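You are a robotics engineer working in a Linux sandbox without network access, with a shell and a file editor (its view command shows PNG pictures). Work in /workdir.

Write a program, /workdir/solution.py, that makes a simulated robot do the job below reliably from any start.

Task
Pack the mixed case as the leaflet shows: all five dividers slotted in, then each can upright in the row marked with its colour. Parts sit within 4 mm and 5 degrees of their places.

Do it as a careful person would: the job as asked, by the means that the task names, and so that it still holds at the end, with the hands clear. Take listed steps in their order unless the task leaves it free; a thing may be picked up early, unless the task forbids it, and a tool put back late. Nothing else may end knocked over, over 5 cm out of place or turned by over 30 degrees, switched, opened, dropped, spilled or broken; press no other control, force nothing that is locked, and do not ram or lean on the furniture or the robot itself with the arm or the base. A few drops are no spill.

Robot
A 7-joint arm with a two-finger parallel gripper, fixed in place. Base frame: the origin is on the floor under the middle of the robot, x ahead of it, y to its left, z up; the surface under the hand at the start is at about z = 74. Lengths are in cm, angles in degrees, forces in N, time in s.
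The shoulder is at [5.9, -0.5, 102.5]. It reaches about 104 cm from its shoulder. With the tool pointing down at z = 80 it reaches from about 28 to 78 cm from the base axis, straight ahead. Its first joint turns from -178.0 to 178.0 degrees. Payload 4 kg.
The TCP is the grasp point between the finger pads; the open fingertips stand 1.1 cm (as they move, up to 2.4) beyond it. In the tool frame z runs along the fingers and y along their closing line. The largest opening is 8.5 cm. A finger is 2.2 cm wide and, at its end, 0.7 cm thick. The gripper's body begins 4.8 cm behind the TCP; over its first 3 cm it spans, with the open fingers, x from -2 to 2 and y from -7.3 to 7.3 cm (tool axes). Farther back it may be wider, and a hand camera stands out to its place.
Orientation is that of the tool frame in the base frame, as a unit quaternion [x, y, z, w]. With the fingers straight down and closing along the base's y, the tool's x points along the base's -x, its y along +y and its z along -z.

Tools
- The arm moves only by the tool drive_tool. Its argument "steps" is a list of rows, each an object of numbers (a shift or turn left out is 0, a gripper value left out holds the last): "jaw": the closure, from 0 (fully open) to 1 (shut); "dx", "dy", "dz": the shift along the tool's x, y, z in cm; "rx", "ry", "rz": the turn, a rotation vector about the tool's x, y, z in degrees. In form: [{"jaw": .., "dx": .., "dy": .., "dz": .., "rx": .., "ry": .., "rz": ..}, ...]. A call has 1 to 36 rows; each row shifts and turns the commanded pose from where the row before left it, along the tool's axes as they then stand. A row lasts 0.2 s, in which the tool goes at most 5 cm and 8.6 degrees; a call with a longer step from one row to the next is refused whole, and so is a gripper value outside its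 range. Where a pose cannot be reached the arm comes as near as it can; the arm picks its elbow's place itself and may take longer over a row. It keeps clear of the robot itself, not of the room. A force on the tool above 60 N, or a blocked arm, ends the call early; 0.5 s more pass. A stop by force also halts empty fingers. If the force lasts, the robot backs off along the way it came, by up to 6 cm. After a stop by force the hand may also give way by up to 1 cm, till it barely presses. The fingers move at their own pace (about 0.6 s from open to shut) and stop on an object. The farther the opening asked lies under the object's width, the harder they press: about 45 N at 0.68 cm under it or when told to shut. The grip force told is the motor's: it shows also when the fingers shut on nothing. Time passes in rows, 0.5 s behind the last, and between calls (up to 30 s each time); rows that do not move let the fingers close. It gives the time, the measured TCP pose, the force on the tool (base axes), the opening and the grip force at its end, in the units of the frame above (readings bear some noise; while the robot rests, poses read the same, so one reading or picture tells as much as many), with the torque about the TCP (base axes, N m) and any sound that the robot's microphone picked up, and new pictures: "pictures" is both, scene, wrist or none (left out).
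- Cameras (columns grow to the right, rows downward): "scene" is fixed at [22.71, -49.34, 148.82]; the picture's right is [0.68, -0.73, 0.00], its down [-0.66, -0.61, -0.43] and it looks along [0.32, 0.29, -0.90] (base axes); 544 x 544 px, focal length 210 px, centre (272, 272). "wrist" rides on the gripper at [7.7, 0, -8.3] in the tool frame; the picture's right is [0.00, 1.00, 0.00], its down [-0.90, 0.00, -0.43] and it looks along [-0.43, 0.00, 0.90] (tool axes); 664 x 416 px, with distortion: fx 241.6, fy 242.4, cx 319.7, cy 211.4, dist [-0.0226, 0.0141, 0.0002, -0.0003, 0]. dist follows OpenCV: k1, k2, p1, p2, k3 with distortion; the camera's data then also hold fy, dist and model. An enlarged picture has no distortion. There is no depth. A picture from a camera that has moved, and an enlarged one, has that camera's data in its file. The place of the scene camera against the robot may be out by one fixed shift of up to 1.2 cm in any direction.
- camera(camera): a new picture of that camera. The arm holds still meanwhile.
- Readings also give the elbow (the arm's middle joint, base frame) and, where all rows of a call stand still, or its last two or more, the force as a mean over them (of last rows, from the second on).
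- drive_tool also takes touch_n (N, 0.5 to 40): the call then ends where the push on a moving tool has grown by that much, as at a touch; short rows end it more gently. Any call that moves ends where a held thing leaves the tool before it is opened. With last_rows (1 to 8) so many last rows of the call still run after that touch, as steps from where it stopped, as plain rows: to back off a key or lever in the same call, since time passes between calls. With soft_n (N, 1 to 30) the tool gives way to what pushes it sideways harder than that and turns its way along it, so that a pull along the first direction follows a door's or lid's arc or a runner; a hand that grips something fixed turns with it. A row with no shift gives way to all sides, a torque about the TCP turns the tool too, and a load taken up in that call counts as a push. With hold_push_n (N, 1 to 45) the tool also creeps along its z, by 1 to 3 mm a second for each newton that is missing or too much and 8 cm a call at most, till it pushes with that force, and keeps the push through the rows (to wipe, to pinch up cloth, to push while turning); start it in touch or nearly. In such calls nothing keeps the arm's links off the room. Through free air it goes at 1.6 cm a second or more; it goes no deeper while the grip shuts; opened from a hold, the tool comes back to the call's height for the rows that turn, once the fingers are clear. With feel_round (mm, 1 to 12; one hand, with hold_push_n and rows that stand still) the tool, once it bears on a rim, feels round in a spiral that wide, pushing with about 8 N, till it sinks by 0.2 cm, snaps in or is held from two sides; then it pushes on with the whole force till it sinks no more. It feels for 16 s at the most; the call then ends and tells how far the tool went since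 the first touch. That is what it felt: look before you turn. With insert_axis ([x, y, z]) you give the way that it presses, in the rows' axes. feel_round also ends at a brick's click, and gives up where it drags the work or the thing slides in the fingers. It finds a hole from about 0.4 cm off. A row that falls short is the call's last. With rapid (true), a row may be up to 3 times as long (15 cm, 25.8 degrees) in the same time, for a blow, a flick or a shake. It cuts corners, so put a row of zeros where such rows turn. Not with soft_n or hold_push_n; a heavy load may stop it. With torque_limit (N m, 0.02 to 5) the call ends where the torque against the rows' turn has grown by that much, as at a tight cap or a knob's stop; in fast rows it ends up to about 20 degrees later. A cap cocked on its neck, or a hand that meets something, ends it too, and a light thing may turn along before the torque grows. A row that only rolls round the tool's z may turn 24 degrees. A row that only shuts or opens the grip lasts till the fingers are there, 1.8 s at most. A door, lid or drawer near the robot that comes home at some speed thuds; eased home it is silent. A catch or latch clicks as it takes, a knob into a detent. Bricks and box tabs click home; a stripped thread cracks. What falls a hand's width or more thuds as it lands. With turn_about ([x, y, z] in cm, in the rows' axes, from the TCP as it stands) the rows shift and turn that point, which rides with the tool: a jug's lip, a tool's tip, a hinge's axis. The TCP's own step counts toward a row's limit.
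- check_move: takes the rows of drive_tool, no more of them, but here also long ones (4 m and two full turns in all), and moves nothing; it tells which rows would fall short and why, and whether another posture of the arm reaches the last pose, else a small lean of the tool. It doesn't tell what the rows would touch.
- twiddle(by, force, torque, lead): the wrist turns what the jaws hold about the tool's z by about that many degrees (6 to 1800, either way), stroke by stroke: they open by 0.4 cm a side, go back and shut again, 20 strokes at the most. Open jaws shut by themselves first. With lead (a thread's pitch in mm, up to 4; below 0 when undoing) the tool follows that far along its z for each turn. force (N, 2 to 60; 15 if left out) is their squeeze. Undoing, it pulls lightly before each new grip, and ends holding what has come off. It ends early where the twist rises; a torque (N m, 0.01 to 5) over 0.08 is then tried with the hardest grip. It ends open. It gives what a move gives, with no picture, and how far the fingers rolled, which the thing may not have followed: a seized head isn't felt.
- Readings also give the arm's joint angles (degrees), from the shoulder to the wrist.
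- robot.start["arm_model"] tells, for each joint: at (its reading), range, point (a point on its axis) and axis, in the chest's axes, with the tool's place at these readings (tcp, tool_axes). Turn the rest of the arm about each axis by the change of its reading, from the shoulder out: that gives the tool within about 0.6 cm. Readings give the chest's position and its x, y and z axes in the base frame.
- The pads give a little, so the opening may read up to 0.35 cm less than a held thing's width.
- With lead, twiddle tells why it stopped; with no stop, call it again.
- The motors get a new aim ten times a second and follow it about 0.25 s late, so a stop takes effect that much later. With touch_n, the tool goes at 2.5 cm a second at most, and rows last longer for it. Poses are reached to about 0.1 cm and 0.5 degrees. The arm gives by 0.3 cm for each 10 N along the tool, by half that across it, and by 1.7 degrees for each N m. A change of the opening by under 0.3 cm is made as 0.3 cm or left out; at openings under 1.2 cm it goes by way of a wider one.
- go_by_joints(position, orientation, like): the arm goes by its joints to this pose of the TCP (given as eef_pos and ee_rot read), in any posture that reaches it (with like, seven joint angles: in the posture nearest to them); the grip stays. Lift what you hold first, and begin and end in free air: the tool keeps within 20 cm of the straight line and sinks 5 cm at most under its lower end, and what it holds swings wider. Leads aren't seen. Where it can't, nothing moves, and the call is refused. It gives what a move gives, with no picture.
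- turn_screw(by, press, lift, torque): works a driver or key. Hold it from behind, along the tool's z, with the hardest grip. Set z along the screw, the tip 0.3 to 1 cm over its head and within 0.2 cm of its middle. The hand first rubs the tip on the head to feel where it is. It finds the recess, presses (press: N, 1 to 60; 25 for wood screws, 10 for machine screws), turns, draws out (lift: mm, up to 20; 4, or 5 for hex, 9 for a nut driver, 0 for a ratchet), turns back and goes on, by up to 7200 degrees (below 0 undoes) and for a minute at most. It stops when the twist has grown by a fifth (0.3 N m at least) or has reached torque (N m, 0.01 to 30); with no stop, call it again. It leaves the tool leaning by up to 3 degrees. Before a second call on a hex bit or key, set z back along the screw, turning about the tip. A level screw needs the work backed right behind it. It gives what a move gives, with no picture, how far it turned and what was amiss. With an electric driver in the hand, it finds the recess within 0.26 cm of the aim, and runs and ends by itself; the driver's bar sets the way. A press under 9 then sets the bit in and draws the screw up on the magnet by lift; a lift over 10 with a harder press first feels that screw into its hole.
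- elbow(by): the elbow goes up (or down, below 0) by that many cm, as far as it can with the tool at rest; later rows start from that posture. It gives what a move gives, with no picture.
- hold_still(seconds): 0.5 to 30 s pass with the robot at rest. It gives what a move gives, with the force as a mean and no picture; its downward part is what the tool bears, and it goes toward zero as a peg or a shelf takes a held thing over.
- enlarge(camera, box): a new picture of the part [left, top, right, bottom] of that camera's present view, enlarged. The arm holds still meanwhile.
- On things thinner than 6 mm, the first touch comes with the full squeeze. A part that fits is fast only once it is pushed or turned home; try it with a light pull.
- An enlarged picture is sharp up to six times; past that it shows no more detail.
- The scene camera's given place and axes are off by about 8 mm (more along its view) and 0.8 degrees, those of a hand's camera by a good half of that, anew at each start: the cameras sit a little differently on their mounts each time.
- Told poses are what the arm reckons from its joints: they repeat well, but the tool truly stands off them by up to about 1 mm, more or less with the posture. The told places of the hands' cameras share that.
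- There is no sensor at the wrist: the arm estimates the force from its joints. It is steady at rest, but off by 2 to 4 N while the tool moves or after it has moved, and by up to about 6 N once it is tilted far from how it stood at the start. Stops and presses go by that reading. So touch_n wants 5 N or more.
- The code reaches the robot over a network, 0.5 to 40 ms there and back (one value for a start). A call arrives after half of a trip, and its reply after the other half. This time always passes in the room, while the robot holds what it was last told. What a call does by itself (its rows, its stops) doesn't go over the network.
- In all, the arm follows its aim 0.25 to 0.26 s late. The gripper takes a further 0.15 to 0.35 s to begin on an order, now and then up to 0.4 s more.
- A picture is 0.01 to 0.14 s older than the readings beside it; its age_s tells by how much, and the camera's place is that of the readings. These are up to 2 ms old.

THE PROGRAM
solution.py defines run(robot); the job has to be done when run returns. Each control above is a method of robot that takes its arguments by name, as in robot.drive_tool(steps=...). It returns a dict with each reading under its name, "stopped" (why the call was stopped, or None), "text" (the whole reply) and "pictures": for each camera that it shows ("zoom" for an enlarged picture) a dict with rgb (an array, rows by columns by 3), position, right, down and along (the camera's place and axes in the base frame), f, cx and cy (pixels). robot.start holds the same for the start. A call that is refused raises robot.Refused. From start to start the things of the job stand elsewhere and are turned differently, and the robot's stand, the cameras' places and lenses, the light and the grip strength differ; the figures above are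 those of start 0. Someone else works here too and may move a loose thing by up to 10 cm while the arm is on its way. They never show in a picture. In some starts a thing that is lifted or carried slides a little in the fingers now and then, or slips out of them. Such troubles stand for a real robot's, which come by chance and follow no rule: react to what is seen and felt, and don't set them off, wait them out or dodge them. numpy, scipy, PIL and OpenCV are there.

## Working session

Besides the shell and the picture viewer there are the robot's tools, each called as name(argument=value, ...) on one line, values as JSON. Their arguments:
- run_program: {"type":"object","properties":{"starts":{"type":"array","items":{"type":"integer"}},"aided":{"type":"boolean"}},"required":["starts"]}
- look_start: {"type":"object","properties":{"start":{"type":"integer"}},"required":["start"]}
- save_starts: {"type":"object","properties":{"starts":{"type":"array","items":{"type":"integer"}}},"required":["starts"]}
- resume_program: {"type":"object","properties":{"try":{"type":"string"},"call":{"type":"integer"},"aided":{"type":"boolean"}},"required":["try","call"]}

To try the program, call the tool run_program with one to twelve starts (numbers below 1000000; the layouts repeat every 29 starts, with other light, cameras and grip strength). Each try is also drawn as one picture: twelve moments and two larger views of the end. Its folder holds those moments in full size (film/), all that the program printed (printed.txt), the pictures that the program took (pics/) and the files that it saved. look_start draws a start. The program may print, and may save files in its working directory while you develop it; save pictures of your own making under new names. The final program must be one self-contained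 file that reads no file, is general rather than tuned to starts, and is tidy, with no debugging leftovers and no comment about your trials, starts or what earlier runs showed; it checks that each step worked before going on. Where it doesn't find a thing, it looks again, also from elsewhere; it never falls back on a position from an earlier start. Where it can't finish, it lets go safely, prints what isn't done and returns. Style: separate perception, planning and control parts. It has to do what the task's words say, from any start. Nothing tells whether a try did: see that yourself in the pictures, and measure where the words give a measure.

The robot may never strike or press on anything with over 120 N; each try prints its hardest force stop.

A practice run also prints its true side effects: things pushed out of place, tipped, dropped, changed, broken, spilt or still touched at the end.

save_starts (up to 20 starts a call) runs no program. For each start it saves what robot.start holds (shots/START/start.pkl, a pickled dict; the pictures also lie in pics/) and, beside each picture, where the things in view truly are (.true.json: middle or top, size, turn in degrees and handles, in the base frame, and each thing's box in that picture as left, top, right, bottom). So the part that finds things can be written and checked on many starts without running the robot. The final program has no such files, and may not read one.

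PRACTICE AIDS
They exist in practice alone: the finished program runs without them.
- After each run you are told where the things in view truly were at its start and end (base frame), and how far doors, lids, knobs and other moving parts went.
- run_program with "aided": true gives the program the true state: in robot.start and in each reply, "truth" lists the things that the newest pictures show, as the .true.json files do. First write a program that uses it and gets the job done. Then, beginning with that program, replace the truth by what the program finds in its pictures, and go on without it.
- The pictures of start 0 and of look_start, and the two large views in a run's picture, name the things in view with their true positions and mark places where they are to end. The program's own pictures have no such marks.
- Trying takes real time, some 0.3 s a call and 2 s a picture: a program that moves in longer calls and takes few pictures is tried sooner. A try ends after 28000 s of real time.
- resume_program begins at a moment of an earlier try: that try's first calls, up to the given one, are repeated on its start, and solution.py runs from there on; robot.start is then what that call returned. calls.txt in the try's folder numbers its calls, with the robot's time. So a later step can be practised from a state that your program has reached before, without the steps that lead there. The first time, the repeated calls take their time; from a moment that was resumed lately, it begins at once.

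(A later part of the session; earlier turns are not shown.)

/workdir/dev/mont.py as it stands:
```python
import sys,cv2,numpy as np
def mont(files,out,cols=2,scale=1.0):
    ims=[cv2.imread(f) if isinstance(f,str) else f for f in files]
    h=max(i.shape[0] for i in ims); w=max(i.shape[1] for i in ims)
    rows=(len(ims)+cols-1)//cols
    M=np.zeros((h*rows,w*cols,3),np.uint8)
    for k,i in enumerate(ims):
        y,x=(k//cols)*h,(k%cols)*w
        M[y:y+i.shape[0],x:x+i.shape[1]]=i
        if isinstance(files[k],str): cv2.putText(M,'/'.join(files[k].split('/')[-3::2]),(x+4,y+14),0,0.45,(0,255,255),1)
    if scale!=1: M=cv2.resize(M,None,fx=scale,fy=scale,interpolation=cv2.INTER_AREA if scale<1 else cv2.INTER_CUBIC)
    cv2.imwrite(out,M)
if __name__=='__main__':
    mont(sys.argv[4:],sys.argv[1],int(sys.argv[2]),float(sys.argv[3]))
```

```bash
cd /workdir && sed -n 1,340p src/10_perception.py
```

```text
# =============================================================================
# Perception
# =============================================================================

class Camera:
    """What is learnt about the wrist camera: the error of its mount and its colour cast."""

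    def __init__(self):
        self.mount = np.zeros(6)
        self.gains = np.ones(3, np.float32)


class View:
    """One picture of the wrist camera, with the parts that the hand hides blanked out."""

    def __init__(self, picture, camera, tool, width, held=None):
        self.camera = camera
        self.rgb = np.asarray(picture["rgb"], np.float32)
        u, _, v = np.linalg.svd(np.column_stack([picture[k] for k in ("right", "down", "along")]))
        self.told = Pose(picture["position"], u @ v)
        self.focal = np.array([picture["f"], picture.get("fy", picture["f"])])
        self.centre = np.array([picture["cx"], picture["cy"]]) - 0.5
        self.dist = np.array(picture.get("dist", np.zeros(5)), float)
        self.layers = {}
        self.unmasked = self.rgb.copy()  # dev
        hidden = self.silhouette(tool.place(lattice([-2, 2], [-3, 3], [-4.8, -7])))
        for link, side in itertools.product(finger_links(width), (-1, 1)):
            hidden |= self.silhouette(tool.place(np.vstack(link) * [1, side, 1]))
        if held is not None:
            hidden |= self.silhouette(held)
        self.rgb[cv2.dilate(hidden, np.ones((17, 17), np.uint8)) > 0] = np.nan

    def pose(self, mount=None):
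        mount = self.camera.mount if mount is None else mount
        return self.told @ Pose(mount[:3], turn(mount[3:]))

    def project(self, points):
        """Pixels of points; those outside the lens's field come out far off the picture."""
        local = self.pose().local(points)
        depth = np.maximum(local[..., 2], 1e-3)
        a, b = local[..., 0] / depth, local[..., 1] / depth
        r2 = a * a + b * b
        k1, k2, p1, p2 = self.dist[:4]
        bounded = np.minimum(r2, 3.0)
        gain = 1 + k1 * bounded + k2 * bounded ** 2
        pixels = np.stack([a * gain + 2 * p1 * a * b + p2 * (bounded + 2 * a * a),
                           b * gain + p1 * (bounded + 2 * b * b) + 2 * p2 * a * b], -1)
        return np.clip(pixels * self.focal + self.centre, -8000, 8000).astype(np.float32)

    def silhouette(self, points):
        mask = np.zeros(self.rgb.shape[:2], np.uint8)
        points = points[self.pose().local(points)[:, 2] > 0.5]
        if len(points) > 2:
            cv2.fillConvexPoly(mask, cv2.convexHull(self.project(points).round().astype(np.int32)), 1)
        return mask

    def lookup(self, image, points):
        """The values of an image of this view at points in space; NaN where they are not seen."""
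        pixels = self.project(points).reshape(-1, 2)
        count = len(pixels)
        pixels = np.resize(pixels, (count // 1024 + 1, 1024, 2))
        values = cv2.remap(image, pixels, None, cv2.INTER_LINEAR, borderValue=(np.nan,) * 4)
        return values.reshape(-1, *image.shape[2:])[:count].reshape(points.shape[:-1] + image.shape[2:])

    def colours(self, points):
        return self.lookup(self.rgb, points) * self.camera.gains

    def layer(self, material):
        """How much each pixel looks like a material, from 0 to 1."""
        if not self.layers:
            self.layers = materials(cv2.GaussianBlur(self.rgb, (3, 3), 0.7) * self.camera.gains)
        return self.layers[material]

    def shows(self, material, points):
        return self.lookup(self.layer(material), points)

    def sees_past(self, points, things):
        """Which points are not behind one of the things."""
        eye = self.pose().p
        rays = points[:, None] + np.linspace(0.02, 0.6, 24)[:, None] * (eye - points)[:, None]
        clear = np.ones(len(points), bool)
        for thing in things:
            clear &= thing.distance(rays).min(1) > 0.3
        return clear

    def reproject(self, points, mount):
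        """Where points seen at their heights would lie with another camera mount."""
        rays = self.pose().local(points)
        pose = self.pose(mount)
        rays = rays @ pose.R.T
        return pose.p + rays * ((points[:, 2] - pose.p[2]) / rays[:, 2])[:, None]


def mean_seen(values, axis=0, least=1):
    """The mean of the values that are not NaN; NaN where there are too few."""
    seen = np.isfinite(values)
    count = seen.sum(axis)
    return np.where(count >= least, np.where(seen, values, 0).sum(axis) / np.maximum(count, 1), np.nan)


def ramp(values, low, high):
    return np.clip((values - low) / (high - low), 0, 1)


def materials(rgb):
    """For each material of the job, how much every pixel of a white-balanced picture looks like it."""
    hue, saturation, value = cv2.split(cv2.cvtColor(np.nan_to_num(rgb), cv2.COLOR_RGB2HSV))

    def tint(middle, spread):
        return ramp(np.abs(wrap(hue - middle)), spread + 6, spread)

    table = tint(214, 10) * ramp(saturation, 0.14, 0.2) * ramp(saturation, 0.48, 0.4)
    light = value / (np.median(value[table > 0.8]) if (table > 0.8).sum() > 2000 else 90)
    layers = {"orange": tint(22, 11) * ramp(saturation, 0.55, 0.66),
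              "blue": tint(219, 11) * ramp(saturation, 0.42, 0.54),
              "red": tint(-6, 11) * ramp(saturation, 0.4, 0.54),
              "black": ramp(light, 0.85, 0.6) * ramp(saturation, 0.5, 0.35) * (1 - 0.8 * table),
              "metal": ramp(saturation, 0.22, 0.13) * ramp(light, 0.45, 0.7),
              "card": tint(31, 7) * ramp(saturation, 0.2, 0.3) * ramp(saturation, 0.68, 0.58),
              "table": table}
    return {name: (layer + 0 * rgb[..., 0]).astype(np.float32) for name, layer in layers.items()}


def whiteness(colours):
    """High for white things, low for the bluish table and for brown or coloured things."""
    return np.minimum(colours[..., 0], 1.6 * colours[..., 2]) + 10


def soften(errors, scale):
    """Errors whose squares grow only slowly past a scale, so that outliers do not sway a fit."""
    return np.sign(errors) * scale * np.sqrt(np.log1p((errors / scale) ** 2))


def peak_offsets(response, offsets):
    """The place and height of the peak in each row; the height is 0 for rows not wholly seen."""
    seen = np.isfinite(response).all(1)
    response = np.nan_to_num(response)
    index = response.argmax(1)
    seen &= (index > 0) & (index < len(offsets) - 1)
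    index = np.clip(index, 1, len(offsets) - 2)
    left, middle, right = (response[np.arange(len(index)), index + k] for k in (-1, 0, 1))
    fraction = 0.5 * (right - left) / np.maximum(2 * middle - left - right, 1e-9)
    return offsets[index] + np.clip(fraction, -1, 1) * (offsets[1] - offsets[0]), middle * seen


def peaks(scores, spacing, least=0.0):
    """The indices of the local maxima above a least score, best first."""
    found = np.argwhere((scores == ndimage.maximum_filter(scores, spacing)) & (scores > least))
    return found[np.argsort(-scores[tuple(found.T)])]


class Area:
    """A level grid of places to search."""

    def __init__(self, low, high, step):
        self.low, self.step = np.array(low[:2], float), step
        self.xs, self.ys = (np.arange(a, b, step) for a, b in zip(low[:2], high[:2]))
        self.shape = len(self.xs), len(self.ys)

    @classmethod
    def around(cls, point, reach, step):
        return cls(point[:2] - reach, point[:2] + reach, step)

    def points(self, z):
        return lattice(self.xs, self.ys, [z]).reshape(*self.shape, 3)

    def point(self, index):
        return self.low + self.step * np.array(index)


# ---- The case and the leaflet ------------------------------------------------

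def search_white_outline(views, area, points, normals, yaws):
    """The best few level poses of an outline with white inside it, as pairs of score and pose."""
    probes = np.stack([points - 0.2 * normals, points + 0.8 * normals], 1)
    margin = gap(probes, np.zeros(2)).max() + 1
    wide = Area(area.low - margin, area.point(area.shape) + margin, area.step)
    images = [np.log(whiteness(cv2.GaussianBlur(view.rgb, (3, 3), 0.8))) for view in views]
    layers = {z: mean_seen(np.array([view.lookup(image, wide.points(z)) for view, image in zip(views, images)]))
              for z in np.unique(probes[..., 2].round(1))}

    def window(probe):
        i, j = np.round((probe[:2] + margin) / area.step).astype(int)
        return layers[probe[2].round(1)][i:i + area.shape[0], j:j + area.shape[1]]

    scores = np.array([sum(np.nan_to_num(np.clip(window(inner) - window(outer), -0.2, 0.4))
                           for inner, outer in probes @ turn(yaw * UP).T) for yaw in yaws]) / len(points)
    return [(scores[k, i, j], level(*area.point((i, j)), 0, yaws[k])) for k, i, j in peaks(scores, 7)[:5]]


def rim_outline(step):
    """Points on the outer edge of the case's rim, apart from the handles, and their normals."""
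    along = np.arange(-14.0, 14.01, step)
    across = np.array([v for v in np.arange(-10.5, 10.51, step) if abs(v) > 5.7])
    points, normals = [], []
    for side in (-1, 1):
        points += [lattice(along, [side * CASE_HALF[1]], [RIM]), lattice([side * CASE_HALF[0]], across, [RIM])]
        normals += [np.tile(side * Y, (len(along), 1)), np.tile(side * X, (len(across), 1))]
    return np.vstack(points), np.vstack(normals)


def measure_rim(view, case, reach, things):
    """Rim edges near their places: as seen, in the case's frame, their normals, and those of all in view."""
    points, normals = rim_outline(0.5)
    wanted = ((case.local(view.pose().p) - points) * normals).sum(1) < 0.3
    wanted &= view.sees_past(case.place(points + 0.4 * normals), things)
    points, normals = points[wanted], normals[wanted]
    offsets = np.arange(-reach - 0.3, reach + 0.3, 0.04)
    profiles = whiteness(view.colours(case.place(points[:, None] + offsets[:, None] * normals[:, None])))
    slopes = -ndimage.gaussian_filter1d(profiles, 2.0, order=1, mode="nearest") / 0.04
    found, strength = peak_offsets(slopes / profiles.mean(1, keepdims=True), offsets)
    good = strength > 0.5
    seen = case.place(points + found[:, None] * normals)
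    return seen[good], points[good], normals[good], normals[np.isfinite(profiles).all(1)]


def measure_lids(views, case, cans):
    """The lids of packed cans as seen and in the case's frame, and how many should have been seen."""
    seen, model, visible = [], [], 0
    for view, can in itertools.product(views, cans):
        expected = case.place(can.pose.p)
        if lid_in_view(view, expected):
            visible += 1
            lid, contrast = centre_lid(view, expected)
            if contrast > 0.22:
                seen.append(lid)
                model.append(can.pose.p)
    return np.reshape(seen, (-1, 3)), np.reshape(model, (-1, 3)), visible


def fit_case(views, case, packed=(), others=(), calibrate=False):
    """Refine the case's pose on its rim and on the lids of its cans, and if asked the camera's mount.

    The packed cans are given in the case's frame. Gives the pose, the share of the visible
    features that bear it out, and whether these are enough to fix it.
    """
    camera = views[0].camera
    lids, cells, lids_visible = measure_lids(views, case, packed)
    for reach in (1.5, 0.8, 0.4, 0.3) if calibrate else (0.9, 0.3):
        things = [can.at(case @ can.pose) for can in packed] + list(others)
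        edges = [measure_rim(view, case, reach, things) for view in views]
        model, normals, in_view = (np.vstack([edge[k] for edge in edges]) for k in (1, 2, 3))
        start = np.r_[case.p[:2], case.yaw, camera.mount if calibrate else []]

        def misfit(x):
            pose = level(x[0], x[1], 0, x[2])
            seen = [view.reproject(edge[0], x[3:]) if calibrate else edge[0] for view, edge in zip(views, edges)]
            errors = np.r_[((pose.local(np.vstack(seen)) - model) * normals).sum(1),
                           0.5 * np.tile((pose.local(lids) - cells)[:, :2].ravel(), 4)]
            return np.r_[soften(errors, reach / 5), 0.05 * (x[:3] - start[:3]), 0.6 * reach * x[3:]]

        fit = optimize.least_squares(misfit, start)
        case = level(fit.x[0], fit.x[1], 0, fit.x[2])
        if calibrate:
            camera.mount = fit.x[3:]
    on_rim = np.abs(fit.fun[:len(model)]) < soften(0.12, reach / 5)
    found = np.abs(normals[on_rim, :2]).sum(0) + 10 * (gap(case.local(lids), cells) < 0.45).sum()
    expected = np.abs(in_view[:, :2]).sum(0) + 10 * lids_visible
    log("  case", case.p[:2], round(case.yaw, 2), "found", found, "of", expected, "lids", lids_visible)  # dev
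    return case, ((found + 6) / (expected + 6)).min(), found.min() >= 8


def find_case(views, area, yaws, packed=(), calibrate=False):
    """Search an area for the case and give its pose, or None."""
    camera = views[0].camera
    mount, best = camera.mount, (0.5, None, camera.mount)
    for _, guess in search_white_outline(views, area, *rim_outline(1.75), yaws):
        camera.mount = mount
        pose, share, fixed = fit_case(views, guess, packed, calibrate=calibrate)
        if fixed and share > best[0]:
            best = share, pose, camera.mount
    camera.mount = best[2]
    return best[1]


def case_agreement(view, case, packed, others):
    """The share of the case's rim, its dividers' edges and its cans' tops that a view shows as expected."""
    rim, normals = rim_outline(1.5)
    probes = [("metal", case.place(rim - CASE_WALL / 2 * normals))]
    packed = [part.at(case @ part.pose) for part in packed]
    for thing in packed:
        if isinstance(thing, Divider):
            probes.append(("card", thing.pose.place(thing.outline[thing.outline[:, 2] > 0])))
        else:
            probes.append(("metal", thing.pose.place(circle(1.7, 8))))
            probes.append((thing.colour, thing.pose.place(circle(3.15, 12, -1.1))))
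    cans = [thing.at(thing.pose.shifted(-1.8 * UP)) for thing in packed if isinstance(thing, Can)] + list(others)
    shown = np.concatenate([view.shows(material, points)[view.sees_past(points, cans)] for material, points in probes])
    return (np.nansum(shown > 0.3) + 5) / (np.isfinite(shown).sum() + 5)


def case_in_place(view, case, packed, others):
    """Whether a view bears out the case, with its packed parts, better at its pose than close by."""
    beside = np.mean([case_agreement(view, case.shifted(shift), packed, others) for shift in circle(1.5, 6)])
    log("  case in place", round(case_agreement(view, case, packed, others) - beside, 2))  # dev
    return case_agreement(view, case, packed, others) > beside + 0.14


def balance_white(views, case):
    """Take the floor of the empty case as neutral."""
    floor = case.place(lattice(np.arange(-8, 9, 2), np.arange(-6, 7, 2), [TABLE + CASE_FLOOR]))
    white = np.nanmedian([view.lookup(view.rgb, floor) for view in views], (0, 1))
    views[0].camera.gains = (white.mean() / white).astype(np.float32)


def search_leaflet(views, area):
    """The leaflet as a solid, or None."""
    slope = math.cos(math.radians(LEAFLET_LEAN)) * UP + math.sin(math.radians(LEAFLET_LEAN)) * X
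    points = [TABLE * UP + y * Y for y in np.linspace(-19, 19, 12)]
    normals = [-slope] * 12
    for side, height in itertools.product((-1, 1), (3, 7, 11, 15, 19)):
        points.append(TABLE * UP + side * LEAFLET_HALF[0] * Y + height * slope)
        normals.append(side * Y)
    found = search_white_outline(views, area, np.array(points), np.array(normals), np.arange(-20, 21, 2))
    if not found or found[0][0] < 0.12:
        return None
    sheet = Pose(TABLE * UP + LEAFLET_HALF[1] * slope, np.column_stack([Y, slope, np.cross(Y, slope)]))
    return Box(found[0][1] @ sheet, [*LEAFLET_HALF + 0.5, 1.0], COLOURS + ["card"])


# ---- Standing cans -----------------------------------------------------------

def lid_evidence(view, area, z):
    """How much each place of a level area looks like the middle of a lid: a grey disc within rings."""
    points = area.points(z)
    colours = np.log(view.colours(points) + 10)
    seen = np.isfinite(colours[..., 0]).astype(np.float32)
    du, dv = (np.nan_to_num(ndimage.gaussian_filter(colours, (0.7, 0.7, 0), order=order)) / area.step
              for order in ((1, 0, 0), (0, 1, 0)))
    energy = (du ** 2 + dv ** 2).sum(-1) + 0.15
    reach = round(3.0 / area.step)
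    u, v = area.step * np.mgrid[-reach:reach + 1, -reach:reach + 1]
    radius, double = np.hypot(u, v), 2 * np.arctan2(v, u)
    ring, disc = (radius > 2.1) & (radius < 2.95), radius < 1.9

    def gather(image, weights, shape):
        return cv2.filter2D(image, -1, (weights * shape / shape.sum()).astype(np.float32),
                            borderType=cv2.BORDER_CONSTANT)
```

```bash
cd /workdir && sed -n 341,700p src/10_perception.py; cat dev/logger.py; cat dev/build.py; cat dev/rep.py
```

```text
    roundness = (gather((du ** 2 - dv ** 2).sum(-1) / energy, np.cos(double), ring)
                 + gather(2 * (du * dv).sum(-1) / energy, np.sin(double), ring))
    grey = gather(np.nan_to_num(view.shows("metal", points)), 1, disc)
    return np.where(gather(seen, 1, ring) > 0.9, roundness * grey, np.nan)


def rim_contrast(view, image, centres, spokes):
    """How much brighter than its surroundings a lid's rim would be round each centre, in the spokes' plane."""
    brightness = np.log(image.min(-1) + 10)
    inner, rim, outer = (view.lookup(brightness, centres[:, None] + radius * spokes) for radius in (2.37, 2.62, 2.87))
    return np.nan_to_num(np.clip(rim - inner, -0.3, 0.3) + np.clip(rim - outer, -0.3, 0.3)).mean(1)


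def centre_lid(view, point):
    """The middle of the level lid near a point, from the bright ring of its rim, and that ring's contrast."""
    for reach, step in ((0.6, 0.1), (0.1, 0.025)):
        shifts = np.arange(-reach, reach + step / 2, step)
        centres = point + lattice(shifts, shifts, [0])
        contrast = rim_contrast(view, view.rgb, centres, circle(1, 48))
        point = centres[contrast.argmax()]
    return point, contrast.max()


def lid_in_view(view, point):
    """Whether a lid at a point would show whole, and from near and steeply enough to be made out."""
    sight = view.pose().p - point
    return norm(sight) < min(42, 1.55 * sight[2]) and np.isfinite(view.colours(point + circle(3.3, 12))).all()


def paint_of(views, lid):
    """For each colour, the share of the shoulder under a lid that shows it."""
    shares, weights = [], []
    for view in views:
        towards = view.pose().p - lid
        shoulder = np.array([lid + radius * heading(angle_of(towards) + side) - drop * UP
                             for radius, drop in ((3.0, 0.7), (3.15, 1.2)) for side in range(-60, 61, 15)])
        share = np.array([mean_seen(view.shows(colour, shoulder), least=6) for colour in COLOURS])
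        shares.append(np.nan_to_num(share))
        weights.append(np.isfinite(share[0]) * np.clip(gap(towards, 0 * UP) / towards[2], 0.05, 0.5) + 1e-6)
    return np.average(shares, 0, weights)


def find_lids(views, area, case):
    """The lids of the cans that stand on the table or in the case, each with the paint seen under it."""
    points = area.points(LID + CASE_FLOOR / 2)
    evidence = np.array([lid_evidence(view, area, LID + CASE_FLOOR / 2) for view in views])
    weights = np.isfinite(evidence) * np.array([norm(points - view.pose().p) ** -4 for view in views])
    score = (np.nan_to_num(evidence) * weights).sum(0) / np.maximum(weights.sum(0), 1e-20)
    lids = []
    for i, j in peaks(score, round(8 / area.step), 0.28):
        guess = np.r_[points[i, j, :2], LID + CASE_FLOOR * over_case(case, points[i, j])]
        lid, contrast = centre_lid(views[weights[:, i, j].argmax()], guess)
        paint = paint_of([view for view, weight in zip(views, weights[:, i, j]) if weight > 0], lid)
        if score[i, j] + contrast > 0.8 or (paint.max() > 0.4 and score[i, j] + contrast + paint.max() > 1.05):
            lids.append((lid, paint))
    return lids


def name_cans(lids, colours):
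    """Cans for the lids, sharing out the colours that are left by the paint seen under each."""
    shares = np.reshape([[paint[COLOURS.index(colour)] for colour in colours] for _, paint in lids],
                        (len(lids), len(colours)))
    return [Can(colours[k], Pose(lids[n][0])) for n, k in zip(*optimize.linear_sum_assignment(-shares))]


def read_labels(views, case, things):
    """The colour marked on the walls for each row of the case, or None if they are not made out."""
    votes = np.full((len(views), 2, len(ROWS), len(COLOURS)), np.nan)
    for (k, view), (n, side), (row, u) in itertools.product(enumerate(views), enumerate((-1, 1)), enumerate(ROWS)):
        eye = case.local(view.pose().p)
        if side * eye[1] - CASE_HALF[1] > 0.25 * (eye[2] - RIM):
            patch = case.place(lattice(u + np.arange(-2, 2.1), [side * CASE_HALF[1]], RIM - np.array([1.9, 2.6])))
            patch = patch[view.sees_past(patch, things)]
            votes[k, n, row] = [mean_seen(view.shows(colour, patch), least=4) for colour in COLOURS]
    votes = np.nan_to_num(mean_seen(votes.reshape(-1, len(ROWS), len(COLOURS))))
    rows, colours = optimize.linear_sum_assignment(-votes)
    return [COLOURS[k] for k in colours] if (votes[rows, colours] > 0.45).sum() >= 3 else None


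# ---- Standing dividers -------------------------------------------------------

def warmth(colours):
    return np.log((colours[..., 0] + 10) / (colours[..., 2] + 10))


def edge_evidence(left, middle, right):
    """How much three colours in a row look like a divider's top edge: browner or lighter than its sides."""
    lighter = np.log((middle[..., 0] + 10) / (np.maximum(left[..., 0], right[..., 0]) + 10))
    browner = warmth(middle) - np.maximum(warmth(left), warmth(right))
    brown = ramp(warmth(middle), -0.05, 0.15) * ramp(warmth(middle), 1.0, 0.8)
    return brown * np.tanh(np.maximum(0, np.maximum(lighter / 0.25, browner / 0.3)))


def slot_evidence(left, middle, right):
    """How much three colours in a row look like a slot in a rack: darker than the wood at its sides."""
    darker = np.log((np.minimum(left[..., 0], right[..., 0]) + 10) / (middle[..., 0] + 10))
    return ramp(np.minimum(warmth(left), warmth(right)), 0.1, 0.3) * np.tanh(np.maximum(darker, 0) / 0.6)


def trace_line(views, line, half_length, evidence=edge_evidence):
    """Refine a level frame whose x axis lies near a top edge or a slot; gives it and the share seen."""
    stations, offsets = np.arange(-half_length, half_length + 0.01, 0.25), np.arange(-1.2, 1.21, 0.04)
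    for _ in range(2):
        points = line.place(lattice(stations, offsets, [0])).reshape(len(stations), -1, 3)
        strips = [view.colours(points) for view in views]
        response = mean_seen(np.array([evidence(c[:, :-20], c[:, 10:-10], c[:, 20:]) for c in strips]))
        response = ndimage.gaussian_filter1d(response, 2.5, mode="nearest")
        found, strength = peak_offsets(response, offsets[10:-10])
        fit = optimize.least_squares(lambda x: strength * (x[0] + x[1] * stations - found), [0, 0],
                                     loss="cauchy", f_scale=0.06)
        line = line @ level(0, fit.x[0], 0, math.degrees(math.atan(fit.x[1])))
    close = (strength > 0.2) & (np.abs(fit.x[0] + fit.x[1] * stations - found) < 0.15)
    return line, close.sum() / max(20, np.isfinite(response).all(1).sum())


def measure_divider(views, line, least_sharpness):
    """The standing divider whose top edge lies near a frame's x axis and ends sharply enough, or None."""
    line, share = trace_line(views, line, 10)
    step = 0.05
    stations = np.arange(-22, 22, step)
    points = line.place(lattice(stations, [-0.6, 0, 0.6], [0])).reshape(-1, 3, 3)
    strips = np.moveaxis([view.colours(points) for view in views], 2, 0)
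    covered = np.cumsum(np.nan_to_num(mean_seen(edge_evidence(*strips)) - 0.3)) * step
    left, middle, right = np.clip(warmth(strips), -0.5, 0.6)
    presence = mean_seen(middle - np.minimum(left, right))
    rise = np.nan_to_num(ndimage.gaussian_filter1d(presence, 7, order=1, mode="nearest")) / step
    options = []
    for kind, chamfers in itertools.product(DIVIDER_LENGTH, np.arange(0.2, 1.4, 0.1)):
        span = round((DIVIDER_LENGTH[kind] - chamfers) / step)
        ends = np.sqrt(np.maximum(rise[:-span], 0) * np.maximum(-rise[span:], 0))
        score = ends + 0.15 * (covered[span:] - covered[:-span])
        best = score.argmax()
        options.append((score[best], ends[best], kind, stations[best] + span * step / 2))
    _, sharpness, kind, centre = max(options)
    if share < 0.6 or sharpness < least_sharpness:
        return None
    line, _ = trace_line(views, line @ Pose(centre * X), DIVIDER_LENGTH[kind] / 2 - 1)
    return Divider(kind, line.shifted(-DIVIDER_HEIGHT / 2 * UP))


def edge_in_place(view, divider):
    """Whether a view shows the far side of a divider's top edge where it should be; None if it cannot tell."""
    far = -np.sign(divider.pose.local(view.pose().p)[1])
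    stations, offsets = np.arange(1.5 - divider.half[0], divider.half[0] - 1.5, 0.25), np.arange(-0.8, 0.81, 0.04)
    points = lattice(stations, far * (offsets + DIVIDER_THICKNESS / 2), [DIVIDER_HEIGHT / 2])
    colours = view.colours(divider.pose.place(points)).reshape(len(stations), -1, 3)
    falls = [np.maximum(-ndimage.gaussian_filter1d(values, 2.0, order=1, mode="nearest") / 0.04, 0)
             for values in (warmth(colours), np.log(colours[..., 0] + 10))]
    found, strength = peak_offsets(sum(falls) * ramp(warmth(colours), 0.0, 0.2), offsets)
    seen = np.isfinite(colours).all((1, 2))
    close = (strength > 0.4) & (np.abs(found) < 0.25)
    halves = [close[half & seen].mean() for half in (stations < 0, stations > 0) if (half & seen).sum() > 12]
    log("  seated?", np.round(halves, 2), round(np.median(found[seen]), 2) if seen.any() else None)  # dev
    return min(halves) > 0.35 if len(halves) == 2 else None


def is_seated(views, divider):
    """Whether the views, from more than one side, bear out a divider in its place."""
    verdicts = [edge_in_place(view, divider) for view in views]
    return verdicts.count(True) >= max(2, 3 * verdicts.count(False) + 1)


def find_standing_dividers(views, area, yaws):
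    """The dividers that stand in their racks within an area."""
    points = area.points(RACKED_TOP)
    mosaic = mean_seen(np.array([view.colours(points) for view in views])).astype(np.float32)
    reach = round(10 / area.step)
    score, direction = np.zeros(area.shape), np.zeros(area.shape)
    for yaw in yaws:
        side = np.round(0.55 * heading(yaw + 90)[:2] / area.step).astype(int)
        evidence = edge_evidence(np.roll(mosaic, side, (0, 1)), mosaic, np.roll(mosaic, -side, (0, 1)))
        end = np.round(reach * heading(yaw)[1::-1]).astype(int)
        kernel = cv2.line(np.zeros((2 * reach + 1,) * 2, np.float32), reach - end, reach + end, 1)
        total = cv2.filter2D(np.nan_to_num(evidence), -1, kernel / kernel.sum(), borderType=cv2.BORDER_CONSTANT)
        direction[total > score] = yaw
        score = np.maximum(score, total)
    dividers = []
    for i, j in peaks(score, round(2.5 / area.step), 0.22)[:40]:
        if all(divider.distance(points[i, j]) > 1.5 for divider in dividers):
            divider = measure_divider(views, level(*points[i, j], direction[i, j]), 0.05)
            if divider and all(other.distance(divider.pose.p) > 1.5 for other in dividers):
                dividers.append(divider)
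    return dividers


# ---- Parts in any pose -------------------------------------------------------

def outline_probes(part, eyes, band):
    """Points just inside and just outside a part's outline as seen from the eyes, in its own frame."""
    if isinstance(part, Divider):
        x, _, z = part.half
        rings = [np.vstack([lattice(np.linspace(1.5 - x, x - 1.5, 12), [0], [-z - shift, z + shift]),
                            lattice([-x - shift, x + shift], [0], np.linspace(1 - z, z - 1, 6))])
                 for shift in (-band, band)]
        return np.array(rings)[:, None]
    front = eyes * [1, 1, 0] / gap(eyes, 0 * UP)[:, None]
    axes = np.stack([front, np.cross(UP, front), np.broadcast_to(UP, front.shape)], 1)
    arc = np.array([3.0 * heading(angle) for angle in np.linspace(-50, 50, 6)])
    rings = [np.vstack([lattice([0], (CAN_RADIUS + shift) * np.array([-1, 1]), np.linspace(-2, -14, 9)),
                        arc + (shift - 0.4) * UP, arc - (shift + CAN_HEIGHT - 0.4) * UP]) for shift in (-band, band)]
    return np.array(rings)[:, None] @ axes


class Search:
    """Looks for a part in what the views show of its material beyond the solids that are known."""

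    def __init__(self, views, part, solids):
        self.views, self.part, self.random = views, part, np.random.default_rng(0)
        self.centre = part.pose.local(part.middle)
        self.images = [self.unexplained(view, solids) for view in views]

    def unexplained(self, view, solids):
        """A picture that is positive where the part shows, negative where it cannot be and else zero."""
        image = np.max([view.layer(material) for material in self.part.materials], 0) - 0.5
        cover, alike = np.zeros((2, *image.shape), np.uint8)
        for solid in solids:
            corners = solid.pose.place(solid.outline)
            if corners[:, 2].max() > TABLE + 1:
                mask = alike if set(solid.materials) & set(self.part.materials) else cover
                mask |= view.silhouette(corners)
        image[cover > 0] = np.maximum(image[cover > 0], -0.2)
        image[cv2.dilate(alike, np.ones((5, 5), np.uint8)) > 0] = 0
        return np.nan_to_num(image)

    def scores(self, middles, axes, band):
        """How well the views bear out the outline of the part in each of many poses, from -1 to 1."""
        total, origins = 0, middles - axes @ self.centre
        for view, image in zip(self.views, self.images):
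            eyes = np.einsum("ni,nij->nj", view.pose().p - origins, axes)
            points = origins[:, None] + outline_probes(self.part, eyes, band) @ axes.swapaxes(1, 2)
            inner, outer = np.nan_to_num(view.lookup(image, points)).mean(-1)
            total = total + inner - outer
        lowest = (axes[:, 2] @ self.part.outline.T).min(1) + origins[:, 2]
        return total / len(self.views) - 0.2 * np.maximum(TABLE - lowest, 0)

    def scatter(self, middles, axes, size, count):
        """Random poses round each given one, which move its outline by about the given size."""
        levers = np.array([4.0, 11.0, 11.0] if isinstance(self.part, Divider) else [6.0, 6.0, np.inf])
        steps = size * self.random.normal(size=(2, len(middles), count, 3))
        return middles[:, None] + steps[0], steps[1] / levers

    def climb(self, middles, axes, spread):
        """Improve each of the poses step by step; gives the best one's score and the part in that pose."""
        rows = np.arange(len(middles))[:, None]
        for size in np.geomspace(spread, 0.05, 32):
            places, turns = self.scatter(middles, axes, size, 64)
            turned = np.repeat(axes, 64, 0) @ Rotation.from_rotvec(turns.reshape(-1, 3)).as_matrix()
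            scores = self.scores(places.reshape(-1, 3), turned, np.clip(size, 0.25, 1.5))
            best = np.argsort(-scores.reshape(len(middles), -1))[:, :6]
            middles = places[rows, best].mean(1)
            axes = axes @ Rotation.from_rotvec(turns[rows, best].mean(1)).as_matrix()
        scores = self.scores(middles, axes, 0.5)
        k = scores.argmax()
        return scores[k], self.part.at(Pose(middles[k] - axes[k] @ self.centre, axes[k]))

    def near(self, point, start=None):
        """The best pose near a point, in any orientation; a pose to start from may be given too."""
        middles = point + self.random.normal(size=(4000, 3)) * [3, 3, 1.5]
        axes = Rotation.random(4000, self.random).as_matrix()
        best = np.argsort(-self.scores(middles, axes, 1.5))[:8]
        middles, axes = middles[best], axes[best]
        if start:
            middles[-2:], axes[-2:] = start.place(self.centre), start.R
        return self.climb(middles, axes, 1.5)

    def anywhere(self, area):
        """The likeliest poses within an area with their scores, best first."""
        points = np.stack([area.points(z) for z in np.arange(TABLE + 0.5, TABLE + 23, 1.5)], 2)
        votes = [view.lookup(cv2.GaussianBlur(image, (0, 0), 4), points)
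                 for view, image in zip(self.views, self.images)]
        votes = np.nansum(votes, 0) / (np.isfinite(votes).sum(0) + 2)
        found = [self.near(points[tuple(index)]) for index in peaks(ndimage.gaussian_filter(votes, 1), 9, 0.02)[:4]]
        return sorted(found, key=lambda entry: -entry[0])


def notch_evidence(views, divider):
    """How much the divider shows notches where it should have them."""
    places, side = NOTCHES[divider.kind]
    points = lattice(places, [0], side * np.linspace(0.6, 3.3, 8))
    points = divider.pose.place(points[:, None] + np.outer(np.linspace(-0.9, 0.9, 19), X))
    contrasts = []
    for view in views:
        strips = np.log(view.colours(points) + 10)
        changes = norm(strips[:, 5:14] - (strips[:, :1] + strips[:, -1:]) / 2)
        contrasts.append(mean_seen(np.minimum(changes, 0.5)).max())
    return np.nan_to_num(mean_seen(np.array(contrasts)))


def tab_evidence(views, can):
    """How much the end of a can where its lid should be shows a rim and a tab; None if no view faces it."""
    sights = [can.pose.local(view.pose().p) for view in views]
    facing = [(sight[2] / norm(sight), view) for sight, view in zip(sights, views)]
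    cosine, view = max(facing, key=lambda entry: entry[0])
    if cosine < 0.4:
        return None
    shifts = np.arange(-0.6, 0.61, 0.1)
    centres = can.pose.place(lattice(shifts, shifts, [0]))
    return rim_contrast(view, view.rgb, centres, circle(1, 48) @ can.pose.R.T).max()


def right_way_up(views, thing):
    """The thing or its flipped twin, whichever the notches or the lid bear out."""
    twins = thing, thing.flipped()
    if isinstance(thing, Divider):
        return max(twins, key=lambda twin: notch_evidence(views, twin))
    evidence = [tab_evidence(views, twin) for twin in twins]
    log("  ends", evidence)  # dev
    return twins[np.argmax([0.15 if value is None else value for value in evidence])]


def settled(thing, case):
    """The thing in its exact standing pose, if it was measured to be close to one."""
    (x, y, z), upright = thing.pose.p, thing.pose.R[2, 2]
    if isinstance(thing, Can):
        height = LID + CASE_FLOOR * over_case(case, thing.middle)
        return thing.at(level(x, y, height)) if upright > 0.992 and abs(z - height) < 0.7 else thing
    height = RACKED_TOP - DIVIDER_HEIGHT / 2
    if upright > 0.993 and abs(thing.pose.R[2, 0]) < 0.04 and abs(z - height) < 0.5 and not over_case(case, thing.middle):
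        return thing.at(level(*thing.top_edge.p[:2], height, thing.pose.yaw))
    return thing
# ---- practice logging (not part of the final program) ----
import json as _json, time as _time, traceback as _tb, sys as _sys
np.set_printoptions(suppress=True, linewidth=250, precision=2)
_DATA = []; _N = [0]; _PICS = [0]; _LAST = {}
_print = print
def log(*a):
    with open('log.txt', 'a') as f: _print(f'{_N[0]:3d}', *a, file=f)
def print(*a):
    log('PRINT', *a); _print(*a)
def _plain(v):
    if isinstance(v, Pose): return dict(p=v.p.tolist(), R=v.R.tolist())
    if isinstance(v, np.ndarray): return v.tolist()
    if isinstance(v, np.generic): return v.item()
    return str(v)
def note(tag, **k): _DATA.append(dict(note=tag, n=_N[0], **k))
HOOKS = []; CAP = [1300, 1200]; _T0 = _time.time()
class _Spy:
    def __init__(s, robot): s.r = robot; s.start = robot.start; s.Refused = robot.Refused; s.keep('start', robot.start)
    def keep(s, call, r):
        for k in ('t', 'eef_pos', 'ee_rot', 'width', 'force', 'ft_torque', 'gripper_force', 'joint angles'):
            if k in r: _LAST[k] = r[k]
        f = _sys._getframe(2); names = []
        while f and len(names) < 7: names.append(f.f_code.co_name); f = f.f_back
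        d = dict(n=_N[0], call=call, by=names, stopped=r.get('stopped'), **_LAST)
        if 'wrist' in (r.get('pictures') or {}): d['pic'] = _PICS[0]; _PICS[0] += 1; d['truth'] = r.get('truth')
        if 'sound' in r.get('text', '') or 'thud' in r.get('text', ''): log('SOUND', [l for l in r['text'].splitlines() if 'sound' in l or 'thud' in l])
        _DATA.append(d)
    def __getattr__(s, name):
        def call(**k):
            if _N[0] > CAP[0] or _time.time() - _T0 > CAP[1]: raise SystemError('practice cap reached')
            for h in HOOKS: k = h(s, name, k) or k
            r = getattr(s.r, name)(**k); _N[0] += 1; s.keep(name, r); return r
        return call
_run = run
def run(robot):
    t0 = _time.process_time()
    try: _run(_Spy(robot))
    except Exception: log(_tb.format_exc()); _print(_tb.format_exc()[-600:])
    finally:
        log('END', _LAST.get('t'), 'cpu', round(_time.process_time() - t0), 'pics', _PICS[0])
        _json.dump(_DATA, open('data.json', 'w'), default=_plain)
"""Concatenate the parts. 'dev' keeps the log lines and adds the practice logger; 'final' strips them."""
import glob,sys
text=''.join(open(f).read() for f in sorted(glob.glob('/workdir/src/[0-9]*.py')))
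open('/workdir/dev/lib.py','w').write(text+'\nVERBOSE=[0]\ndef log(*a):\n    if VERBOSE[0]: print(*a)\ndef note(*a,**k): pass\n')
if len(sys.argv)>1:
    if sys.argv[1]=='dev':
        text+='\n\n'+open('/workdir/dev/logger.py').read()
        for extra in sys.argv[2:]: text+='\n\n'+open(extra).read()
    else: text=''.join(l for l in text.splitlines(True) if not l.rstrip().endswith('# dev'))
    open('/workdir/solution.py','w').write(text)
"""Summary of runs: troubles, seat heights, in-hand slides and perception errors against the truth."""
import sys,glob,json,re,numpy as np
from scipy.spatial.transform import Rotation
for run in sorted(sum([glob.glob(f'/workdir/runs/{a}*') for a in sys.argv[1:]],[]),key=lambda r:(r.split('/')[-1][:3],int(r.split('start')[-1].split('_')[0]))):
    try: L=open(run+'/log.txt').read().splitlines(); D=json.load(open(run+'/data.json'))
    except Exception as e: print(run,e); continue
    print('==',run[14:],L[-1][:40])
    print('  seat',*[l.split()[-1] for l in L if ' SEAT' in l])
    out=[];ce=[]
    for i,d in enumerate(D):
        if d.get('note')=='high_case' and D[i-1].get('truth'):
            T=[t for t in D[i-1]['truth'] if t['name']=='can case']
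            if T: ce.append(np.array(d['pose']['p'][:2])-T[0]['centre'][:2])
        if d.get('note')=='hover_case' and D[i-1].get('truth'):
            h=D[i-1]; p=np.array(h['eef_pos']); t=min([t for t in h['truth'] if 'case' not in t['name']],key=lambda t:np.linalg.norm(t['centre']-p))
            s=p[2]-t['centre'][2]-(2.94 if 'div' in t['name'] else 4.75); off=np.linalg.norm((p-t['centre'])[:2])
            if s>0.25 or t['tilt']>1 or off>0.35: out.append('%d:%s s%.1f o%.1f t%d'%(d['n'],t['name'][:5],s,off,t['tilt']))
    if ce: print('  case err mean',np.mean(ce,0).round(2),'sd',np.std(ce,0).round(2),'max',np.linalg.norm(ce,axis=1).max().round(2))
    if out: print('  inhand',*out,sep=' | ')
    for l in L:
        if 'PRINT' in l or 'SOUND' in l or 'Error' in l: print('  ',l[:150])
```

```bash
cd /workdir && python3 dev/build.py dev && python3 -m pyflakes solution.py 2>&1 | head; cat dev/t12.py; cat dev/data.py
```

```text
python3.13: No module named pyflakes
from data import *
def draw(views,th,half=110):
    ims=[]
    for v in views:
        im=bgr(v.unmasked); dots(im,v,th.pose.place(th.outline)); q=v.project(th.middle[None])[0]
        ims.append(cv2.resize(cv2.getRectSubPix(im,(2*half,2*half),(float(q[0]),float(q[1]))),(300,300)))
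    return ims
def world_of(views,case,first=None):
    w=World(); w.case=fit_case(views,case)[0]; sc=Scout(None,w); w.leaflet=search_leaflet(views,Area((55,-40),(95,40),0.5))
    if first: sc.take_stock(first)
    sc.take_stock(views); return w
if __name__=='__main__':
  ims=[]
  for run,a,b,part in (('015_start4',287,315,Divider('long',Pose())),('012_start5',128,156,Divider('short',Pose()))):
    D,cam,case=cam_new(run); V=[view(d,cam) for d in D if 'file' in d and a<d['n']<b][:12]; F=[view(d,cam) for d in D if 'file' in d and 0<d['n']][:12]
    case=find_case(V,Area.around(case.p,5,0.5),case.yaw+np.arange(-10,11,2))
    w=world_of(V,case,F); print([(t.name,t.middle) for t in w.loose if 'div' in t.name],[p.done for p in w.places])
    t0=time.time(); S=Search(V,part,w.solids()); R=S.anywhere(Area((26,-80),(90,60),1.5)); print(time.time()-t0)
    for s,th in R: print(round(s,3),th.middle,th.pose.yaw,np.degrees(np.arccos(th.pose.R[2,2])),notch_evidence(V,th),notch_evidence(V,th.at(th.pose@Pose(R=turn(180*X)))))
    print([t for t in V[-1].d['truth'] if t['tilt']>5])
    ims+=draw(V[-5:],R[0][1])
  mont(ims,'/tmp/m.png',5)
import sys,glob,json,pickle,os,cv2,numpy as np,subprocess,time,warnings
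subprocess.run([sys.executable,'/workdir/dev/build.py'])
sys.path.insert(0,'/workdir/dev')
from lib import *
from mont import mont
np.set_printoptions(suppress=True,precision=2,linewidth=200)
RUNS=[f'/workdir/runs/008_start{s}' for s in (1,5,8,11,14,16)]+['/workdir/runs/009_start3']+[f'/workdir/runs/010_start{s}' for s in (2,4,6,7,9,10,12,13)]
def picture(f):
    c=json.load(open(f[:-4]+'.json')); c['rgb']=cv2.imread(f)[...,::-1].copy(); return c
def shots(run):
    D=json.load(open(run+'/data.json')); F=sorted(glob.glob(run+'/pics/*wrist.png'))[1:]
    if '008' in run: D=[dict(d,eef_pos=d['eef'],ee_rot=d['rot']) for d in D if 'eef' in d]
    else: D=[dict(d,tag=d['tag'][4:]) for d in D if d['tag'].startswith('pic:')]
    assert len(D)==len(F),(run,len(D),len(F))
    for d,f in zip(D,F): d['file']=f
    return D
def view(d,cam,held=None):
    v=View(picture(d['file']),cam,Pose(d['eef_pos'],Rotation.from_quat(d['ee_rot']).as_matrix()),d['width'],held); v.d=d; return v
def truth(d,name): return [t for t in d['truth'] if name in t['name']]
def bgr(im): return np.clip(np.nan_to_num(im),0,255).astype(np.uint8)[...,::-1].copy()
def dots(im,v,P,col=(0,255,0)):
    for q in v.project(np.asarray(P)): cv2.circle(im,(int(q[0]*16),int(q[1]*16)),16,col,-1,cv2.LINE_AA,4)
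    return im
def cam_of(run):
    c=Camera(); c.mount,c.gains,case=pickle.load(open(run+'/cal.pkl','rb')); return c,level(*case)
def load(run):
    run=run if run.startswith('/') else '/workdir/runs/'+run
    D=json.load(open(run+'/data.json')); F=sorted(glob.glob(run+'/pics/*wrist.png'),key=lambda f:int(os.path.basename(f).split('_')[0]))
    for d in D:
        if 'pic' in d and d['pic']<len(F): d['file']=F[d['pic']]
    return D
def pic_at(D,n): return [d for d in D if d['n']==n and 'file' in d][0]
def tool_of(d): return Pose(d['eef_pos'],Rotation.from_quat(d['ee_rot']).as_matrix())
def pose_of(j): return Pose(j['p'],j['R'])
import re
def cam_new(run):
    """Camera of a run of the real program, from its log."""
    run=run if run.startswith('/') else '/workdir/runs/'+run
    D=load(run); l=[l for l in open(run+'/log.txt') if ' survey ' in l][0]
    m=re.match(r'\s*(\d+) survey \[(.*?)\] (\S+) \[(.*?)\]',l); cam=Camera(); cam.mount=np.array(m[4].split(),float)
    case=level(*map(float,m[2].split()),0,float(m[3])); n=int(m[1])
    balance_white([view(d,cam) for d in D if 'file' in d and d['n']<=n][-5:],case)
    return D,cam,case
```

run_program(starts=[1], aided=true)

```text
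start 1: the program ran to its end; ended at 765 s after 361 calls; force stops 0; side effects: none; picture: runs/017_start1/film.png
truly, at the start (base frame, cm): can case middle [50.1, -6.1, 77.9], turned -172.0 degrees; long divider middle [49.7, 16.2, 78.3], turned -14.0 degrees; long divider middle [48.9, 12.9, 78.3], turned -14.0 degrees; short divider middle [45.5, -22.5, 78.3], turned -1.0 degrees; short divider middle [45.4, -25.9, 78.3], turned -1.0 degrees; short divider middle [45.4, -29.3, 78.3], turned -1.0 degrees; pale ale can middle [34.2, 40.8, 81.8], turned -102.0 degrees; pale ale can middle [44.2, 42.7, 81.8], turned 125.0 degrees; pale ale can middle [58.4, 43.7, 81.8], turned 39.0 degrees; lager can middle [34.9, 30.3, 81.8], turned -117.0 degrees; lager can middle [50.3, 31.5, 81.8], turned -84.0 degrees; lager can middle [71.6, 25.6, 81.8], turned 155.0 degrees; red ale can middle [32.5, -45.0, 81.8], turned 21.0 degrees; red ale can middle [45.8, -37.0, 81.8], turned -112.0 degrees; red ale can middle [67.4, -35.8, 81.8], turned 4.0 degrees; stout can middle [34.7, -56.2, 81.8], turned 164.0 degrees
truly, at the end (base frame, cm): can case middle [50.0, -5.6, 77.9], turned -172.0 degrees; long divider middle [49.5, -2.1, 77.9], turned 8.0 degrees; long divider middle [50.5, -9.2, 77.9], turned 8.0 degrees; short divider middle [50.0, -5.7, 77.9], turned -82.0 degrees; short divider middle [42.8, -6.7, 77.9], turned -82.0 degrees; short divider middle [57.1, -4.6, 77.9], turned -82.0 degrees; pale ale can middle [59.6, 3.0, 82.2], turned -154.0 degrees; pale ale can middle [60.7, -4.2, 82.2], turned 43.0 degrees; pale ale can middle [61.7, -11.1, 82.2], turned 2.0 degrees; lager can middle [52.5, 2.1, 82.2], turned -124.0 degrees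; lager can middle [53.6, -5.3, 82.2], turned -120.0 degrees; lager can middle [54.6, -12.2, 82.2], turned 149.0 degrees; red ale can middle [45.6, 1.1, 82.2], turned 15.0 degrees; red ale can middle [46.3, -6.3, 82.2], turned -119.0 degrees; red ale can middle [47.4, -13.2, 82.2], turned 27.0 degrees; stout can middle [40.3, -14.2, 82.2], turned 157.0 degrees
The case is packed.
```

```bash
cd /workdir; python3 dev/rep.py 017; grep -v "   at " runs/017_start1/log.txt | cut -c1-200 | sed -n 1,75p
```

```text
== 017_start1 361 END 765.2 cpu 60 pics 76
  seat -0.04 0.01 -0.03 0.01 -0.0 0.01 -0.01 -0.01 0.03 -0.01 -0.0 0.03 0.02 0.02 0.01 -0.01 0.03 0.05
  case err mean [-0.03  0.09] sd [0.04 0.03] max 0.16
   361 PRINT The case is packed.
 16   case [50.01 -5.89] 7.84 found [117. 217.] of [118. 218.] lids 0
 16   case [45.7 -5.9] 7.66 found [  5. 191.] of [171. 235.] lids 0
 16   case [55.55 -4.82] 7.75 found [  8. 179.] of [109. 211.] lids 0
 16   case [58.09 -4.16] 7.67 found [ 13. 159.] of [114. 207.] lids 0
 16   case [55.55 -4.82] 7.76 found [  8. 179.] of [109. 211.] lids 0
 26   case [50.1 -6. ] 7.69 found [301. 753.] of [301. 754.] lids 0
 26   seated? [0. 0.] 0.55
 26   seated? [0. 0.] 0.61
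 26   seated? [0. 0.] 0.55
 26   seated? [0. 0.] -0.41
 26   seated? [0. 0.] 0.52
 26   seated? [0. 0.] -0.01
 26   seated? [0. 0.] -0.1
 26   seated? [0. 0.] -0.05
 26   seated? [0. 0.] -0.01
 26   seated? [0. 0.] 0.1
 26   seated? [0. 0.] -0.4
 26   seated? [0. 0.] -0.27
 26   seated? [0. 0.] -0.36
 26   seated? [0. 0.] -0.33
 26   seated? [0. 0.] -0.32
 26   seated? [0. 0.] -0.15
 26   seated? [0. 0.] 0.32
 26   seated? [0. 0.] 0.0
 26   seated? [0. 0.] -0.2
 26   seated? [0. 0.] -0.1
 26   seated? [0. 0.] -0.08
 26   seated? [0. 0.] -0.13
 26   seated? [0. 0.] -0.07
 26   seated? [0. 0.] -0.04
 26   seated? [0. 0.] -0.24
 26 survey [50.1 -6. ] 7.69 [-0.59  0.34  0.03 -0.11  0.18 -0.16] [81.42 -3.5  86.86] [0, 0, 0, 0, 0] strays [] missing []
 26 FILL long divider [ 0.  -3.6]
 30  pick long divider [48.9  12.98 78.3 ] grip [0.   0.   2.94] 0.3 2.0 False 0.0 tool (array([ 0., -0.,  0.]), -13.626827175510257) -> [50.58 -9.57 77.9 ] [0. 0. 1.] (array([ 0., -0.,  0.]), 7.68874
 35    grip 0.31
 38   case in place 0.36
 42  SEAT -0.04
 50   case [50.03 -5.96] 7.71 found [ 60. 219.] of [ 60. 219.] lids 0
 50   seated? [1.   0.94] 0.12
 50   seated? [1. 1.] 0.03
 50 FILL long divider [0.  3.6]
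 54  pick long divider [49.73 16.35 78.3 ] grip [0.   0.   2.94] 0.3 2.0 False 0.0 tool (array([ 0., -0.,  0.]), -14.02006180191091) -> [49.54 -2.39 77.9 ] [0. 0. 1.] (array([ 0., -0.,  0.]), 7.705678
 59    grip 0.29
 62   case in place 0.37
 66  SEAT 0.01
 74   case [49.95 -5.87] 7.69 found [ 60. 221.] of [ 60. 221.] lids 0
 74   seated? [1. 1.] 0.05
 74   seated? [0.98 0.98] 0.07
 74 FILL short divider [0. 0.]
 78  pick short divider [ 45.5  -22.37  78.3 ] grip [0.   0.   2.94] 0.3 2.0 False 0.0 tool (array([ 0., -0.,  0.]), -0.9966766392267807) -> [49.95 -5.87 77.9 ] [0. 0. 1.] (array([ 0., -0.,  0.]), -82
 83    grip 0.29
 86   case in place 0.45
 90  SEAT -0.03
 98   case [49.93 -5.78] 7.73 found [ 60. 219.] of [ 60. 219.] lids 0
 98   seated? [1. 1.] 0.16
 98   seated? [1. 1.] 0.06
 98 FILL short divider [-7.2  0. ]
102  pick short divider [ 45.45 -25.7   78.3 ] grip [0.   0.   2.94] 0.3 2.0 False 0.0 tool (array([ 0., -0.,  0.]), -0.8292908158724401) -> [42.79 -6.75 77.9 ] [0. 0. 1.] (array([ 0., -0.,  0.]), -82
107    grip 0.29
110   case in place 0.44
114  SEAT 0.01
122   case [49.9  -5.68] 7.55 found [ 60. 217.] of [ 60. 217.] lids 0
122   seated? [1. 1.] 0.01
122   seated? [1. 1.] 0.09
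122 FILL short divider [7.2 0. ]
126  pick short divider [ 45.4 -29.1  78.3] grip [-7.2   0.    2.94] 0.3 2.0 False 2.16 tool (array([ 0., -0.,  0.]), -0.7845745633770633) -> [57.04 -4.74 77.9 ] [0. 0. 1.] (array([ 0., -0.,  0.]), -8
131    grip 0.29
134   case in place 0.31
138  SEAT -0.0
146   case [49.91 -5.53] 7.82 found [ 60. 221.] of [ 60. 222.] lids 0
146   seated? [1.   0.97] 0.15
146   seated? [1.   0.97] 0.12
148 labels ['black', 'red', 'blue', 'orange'] 1
148 FILL orange can [10.8 -7.2]
148  pick orange can [58.3  43.78 89.7 ] grip [-0.  -0.  -3.1] 6.6 8.5 False 0.0 tool (array([ 0., -0.,  0.]), -90.00000000000001) -> [ 61.59 -11.19  90.1 ] [0. 0. 1.] (array([ 0., -0.,  0.]), -127.17
```

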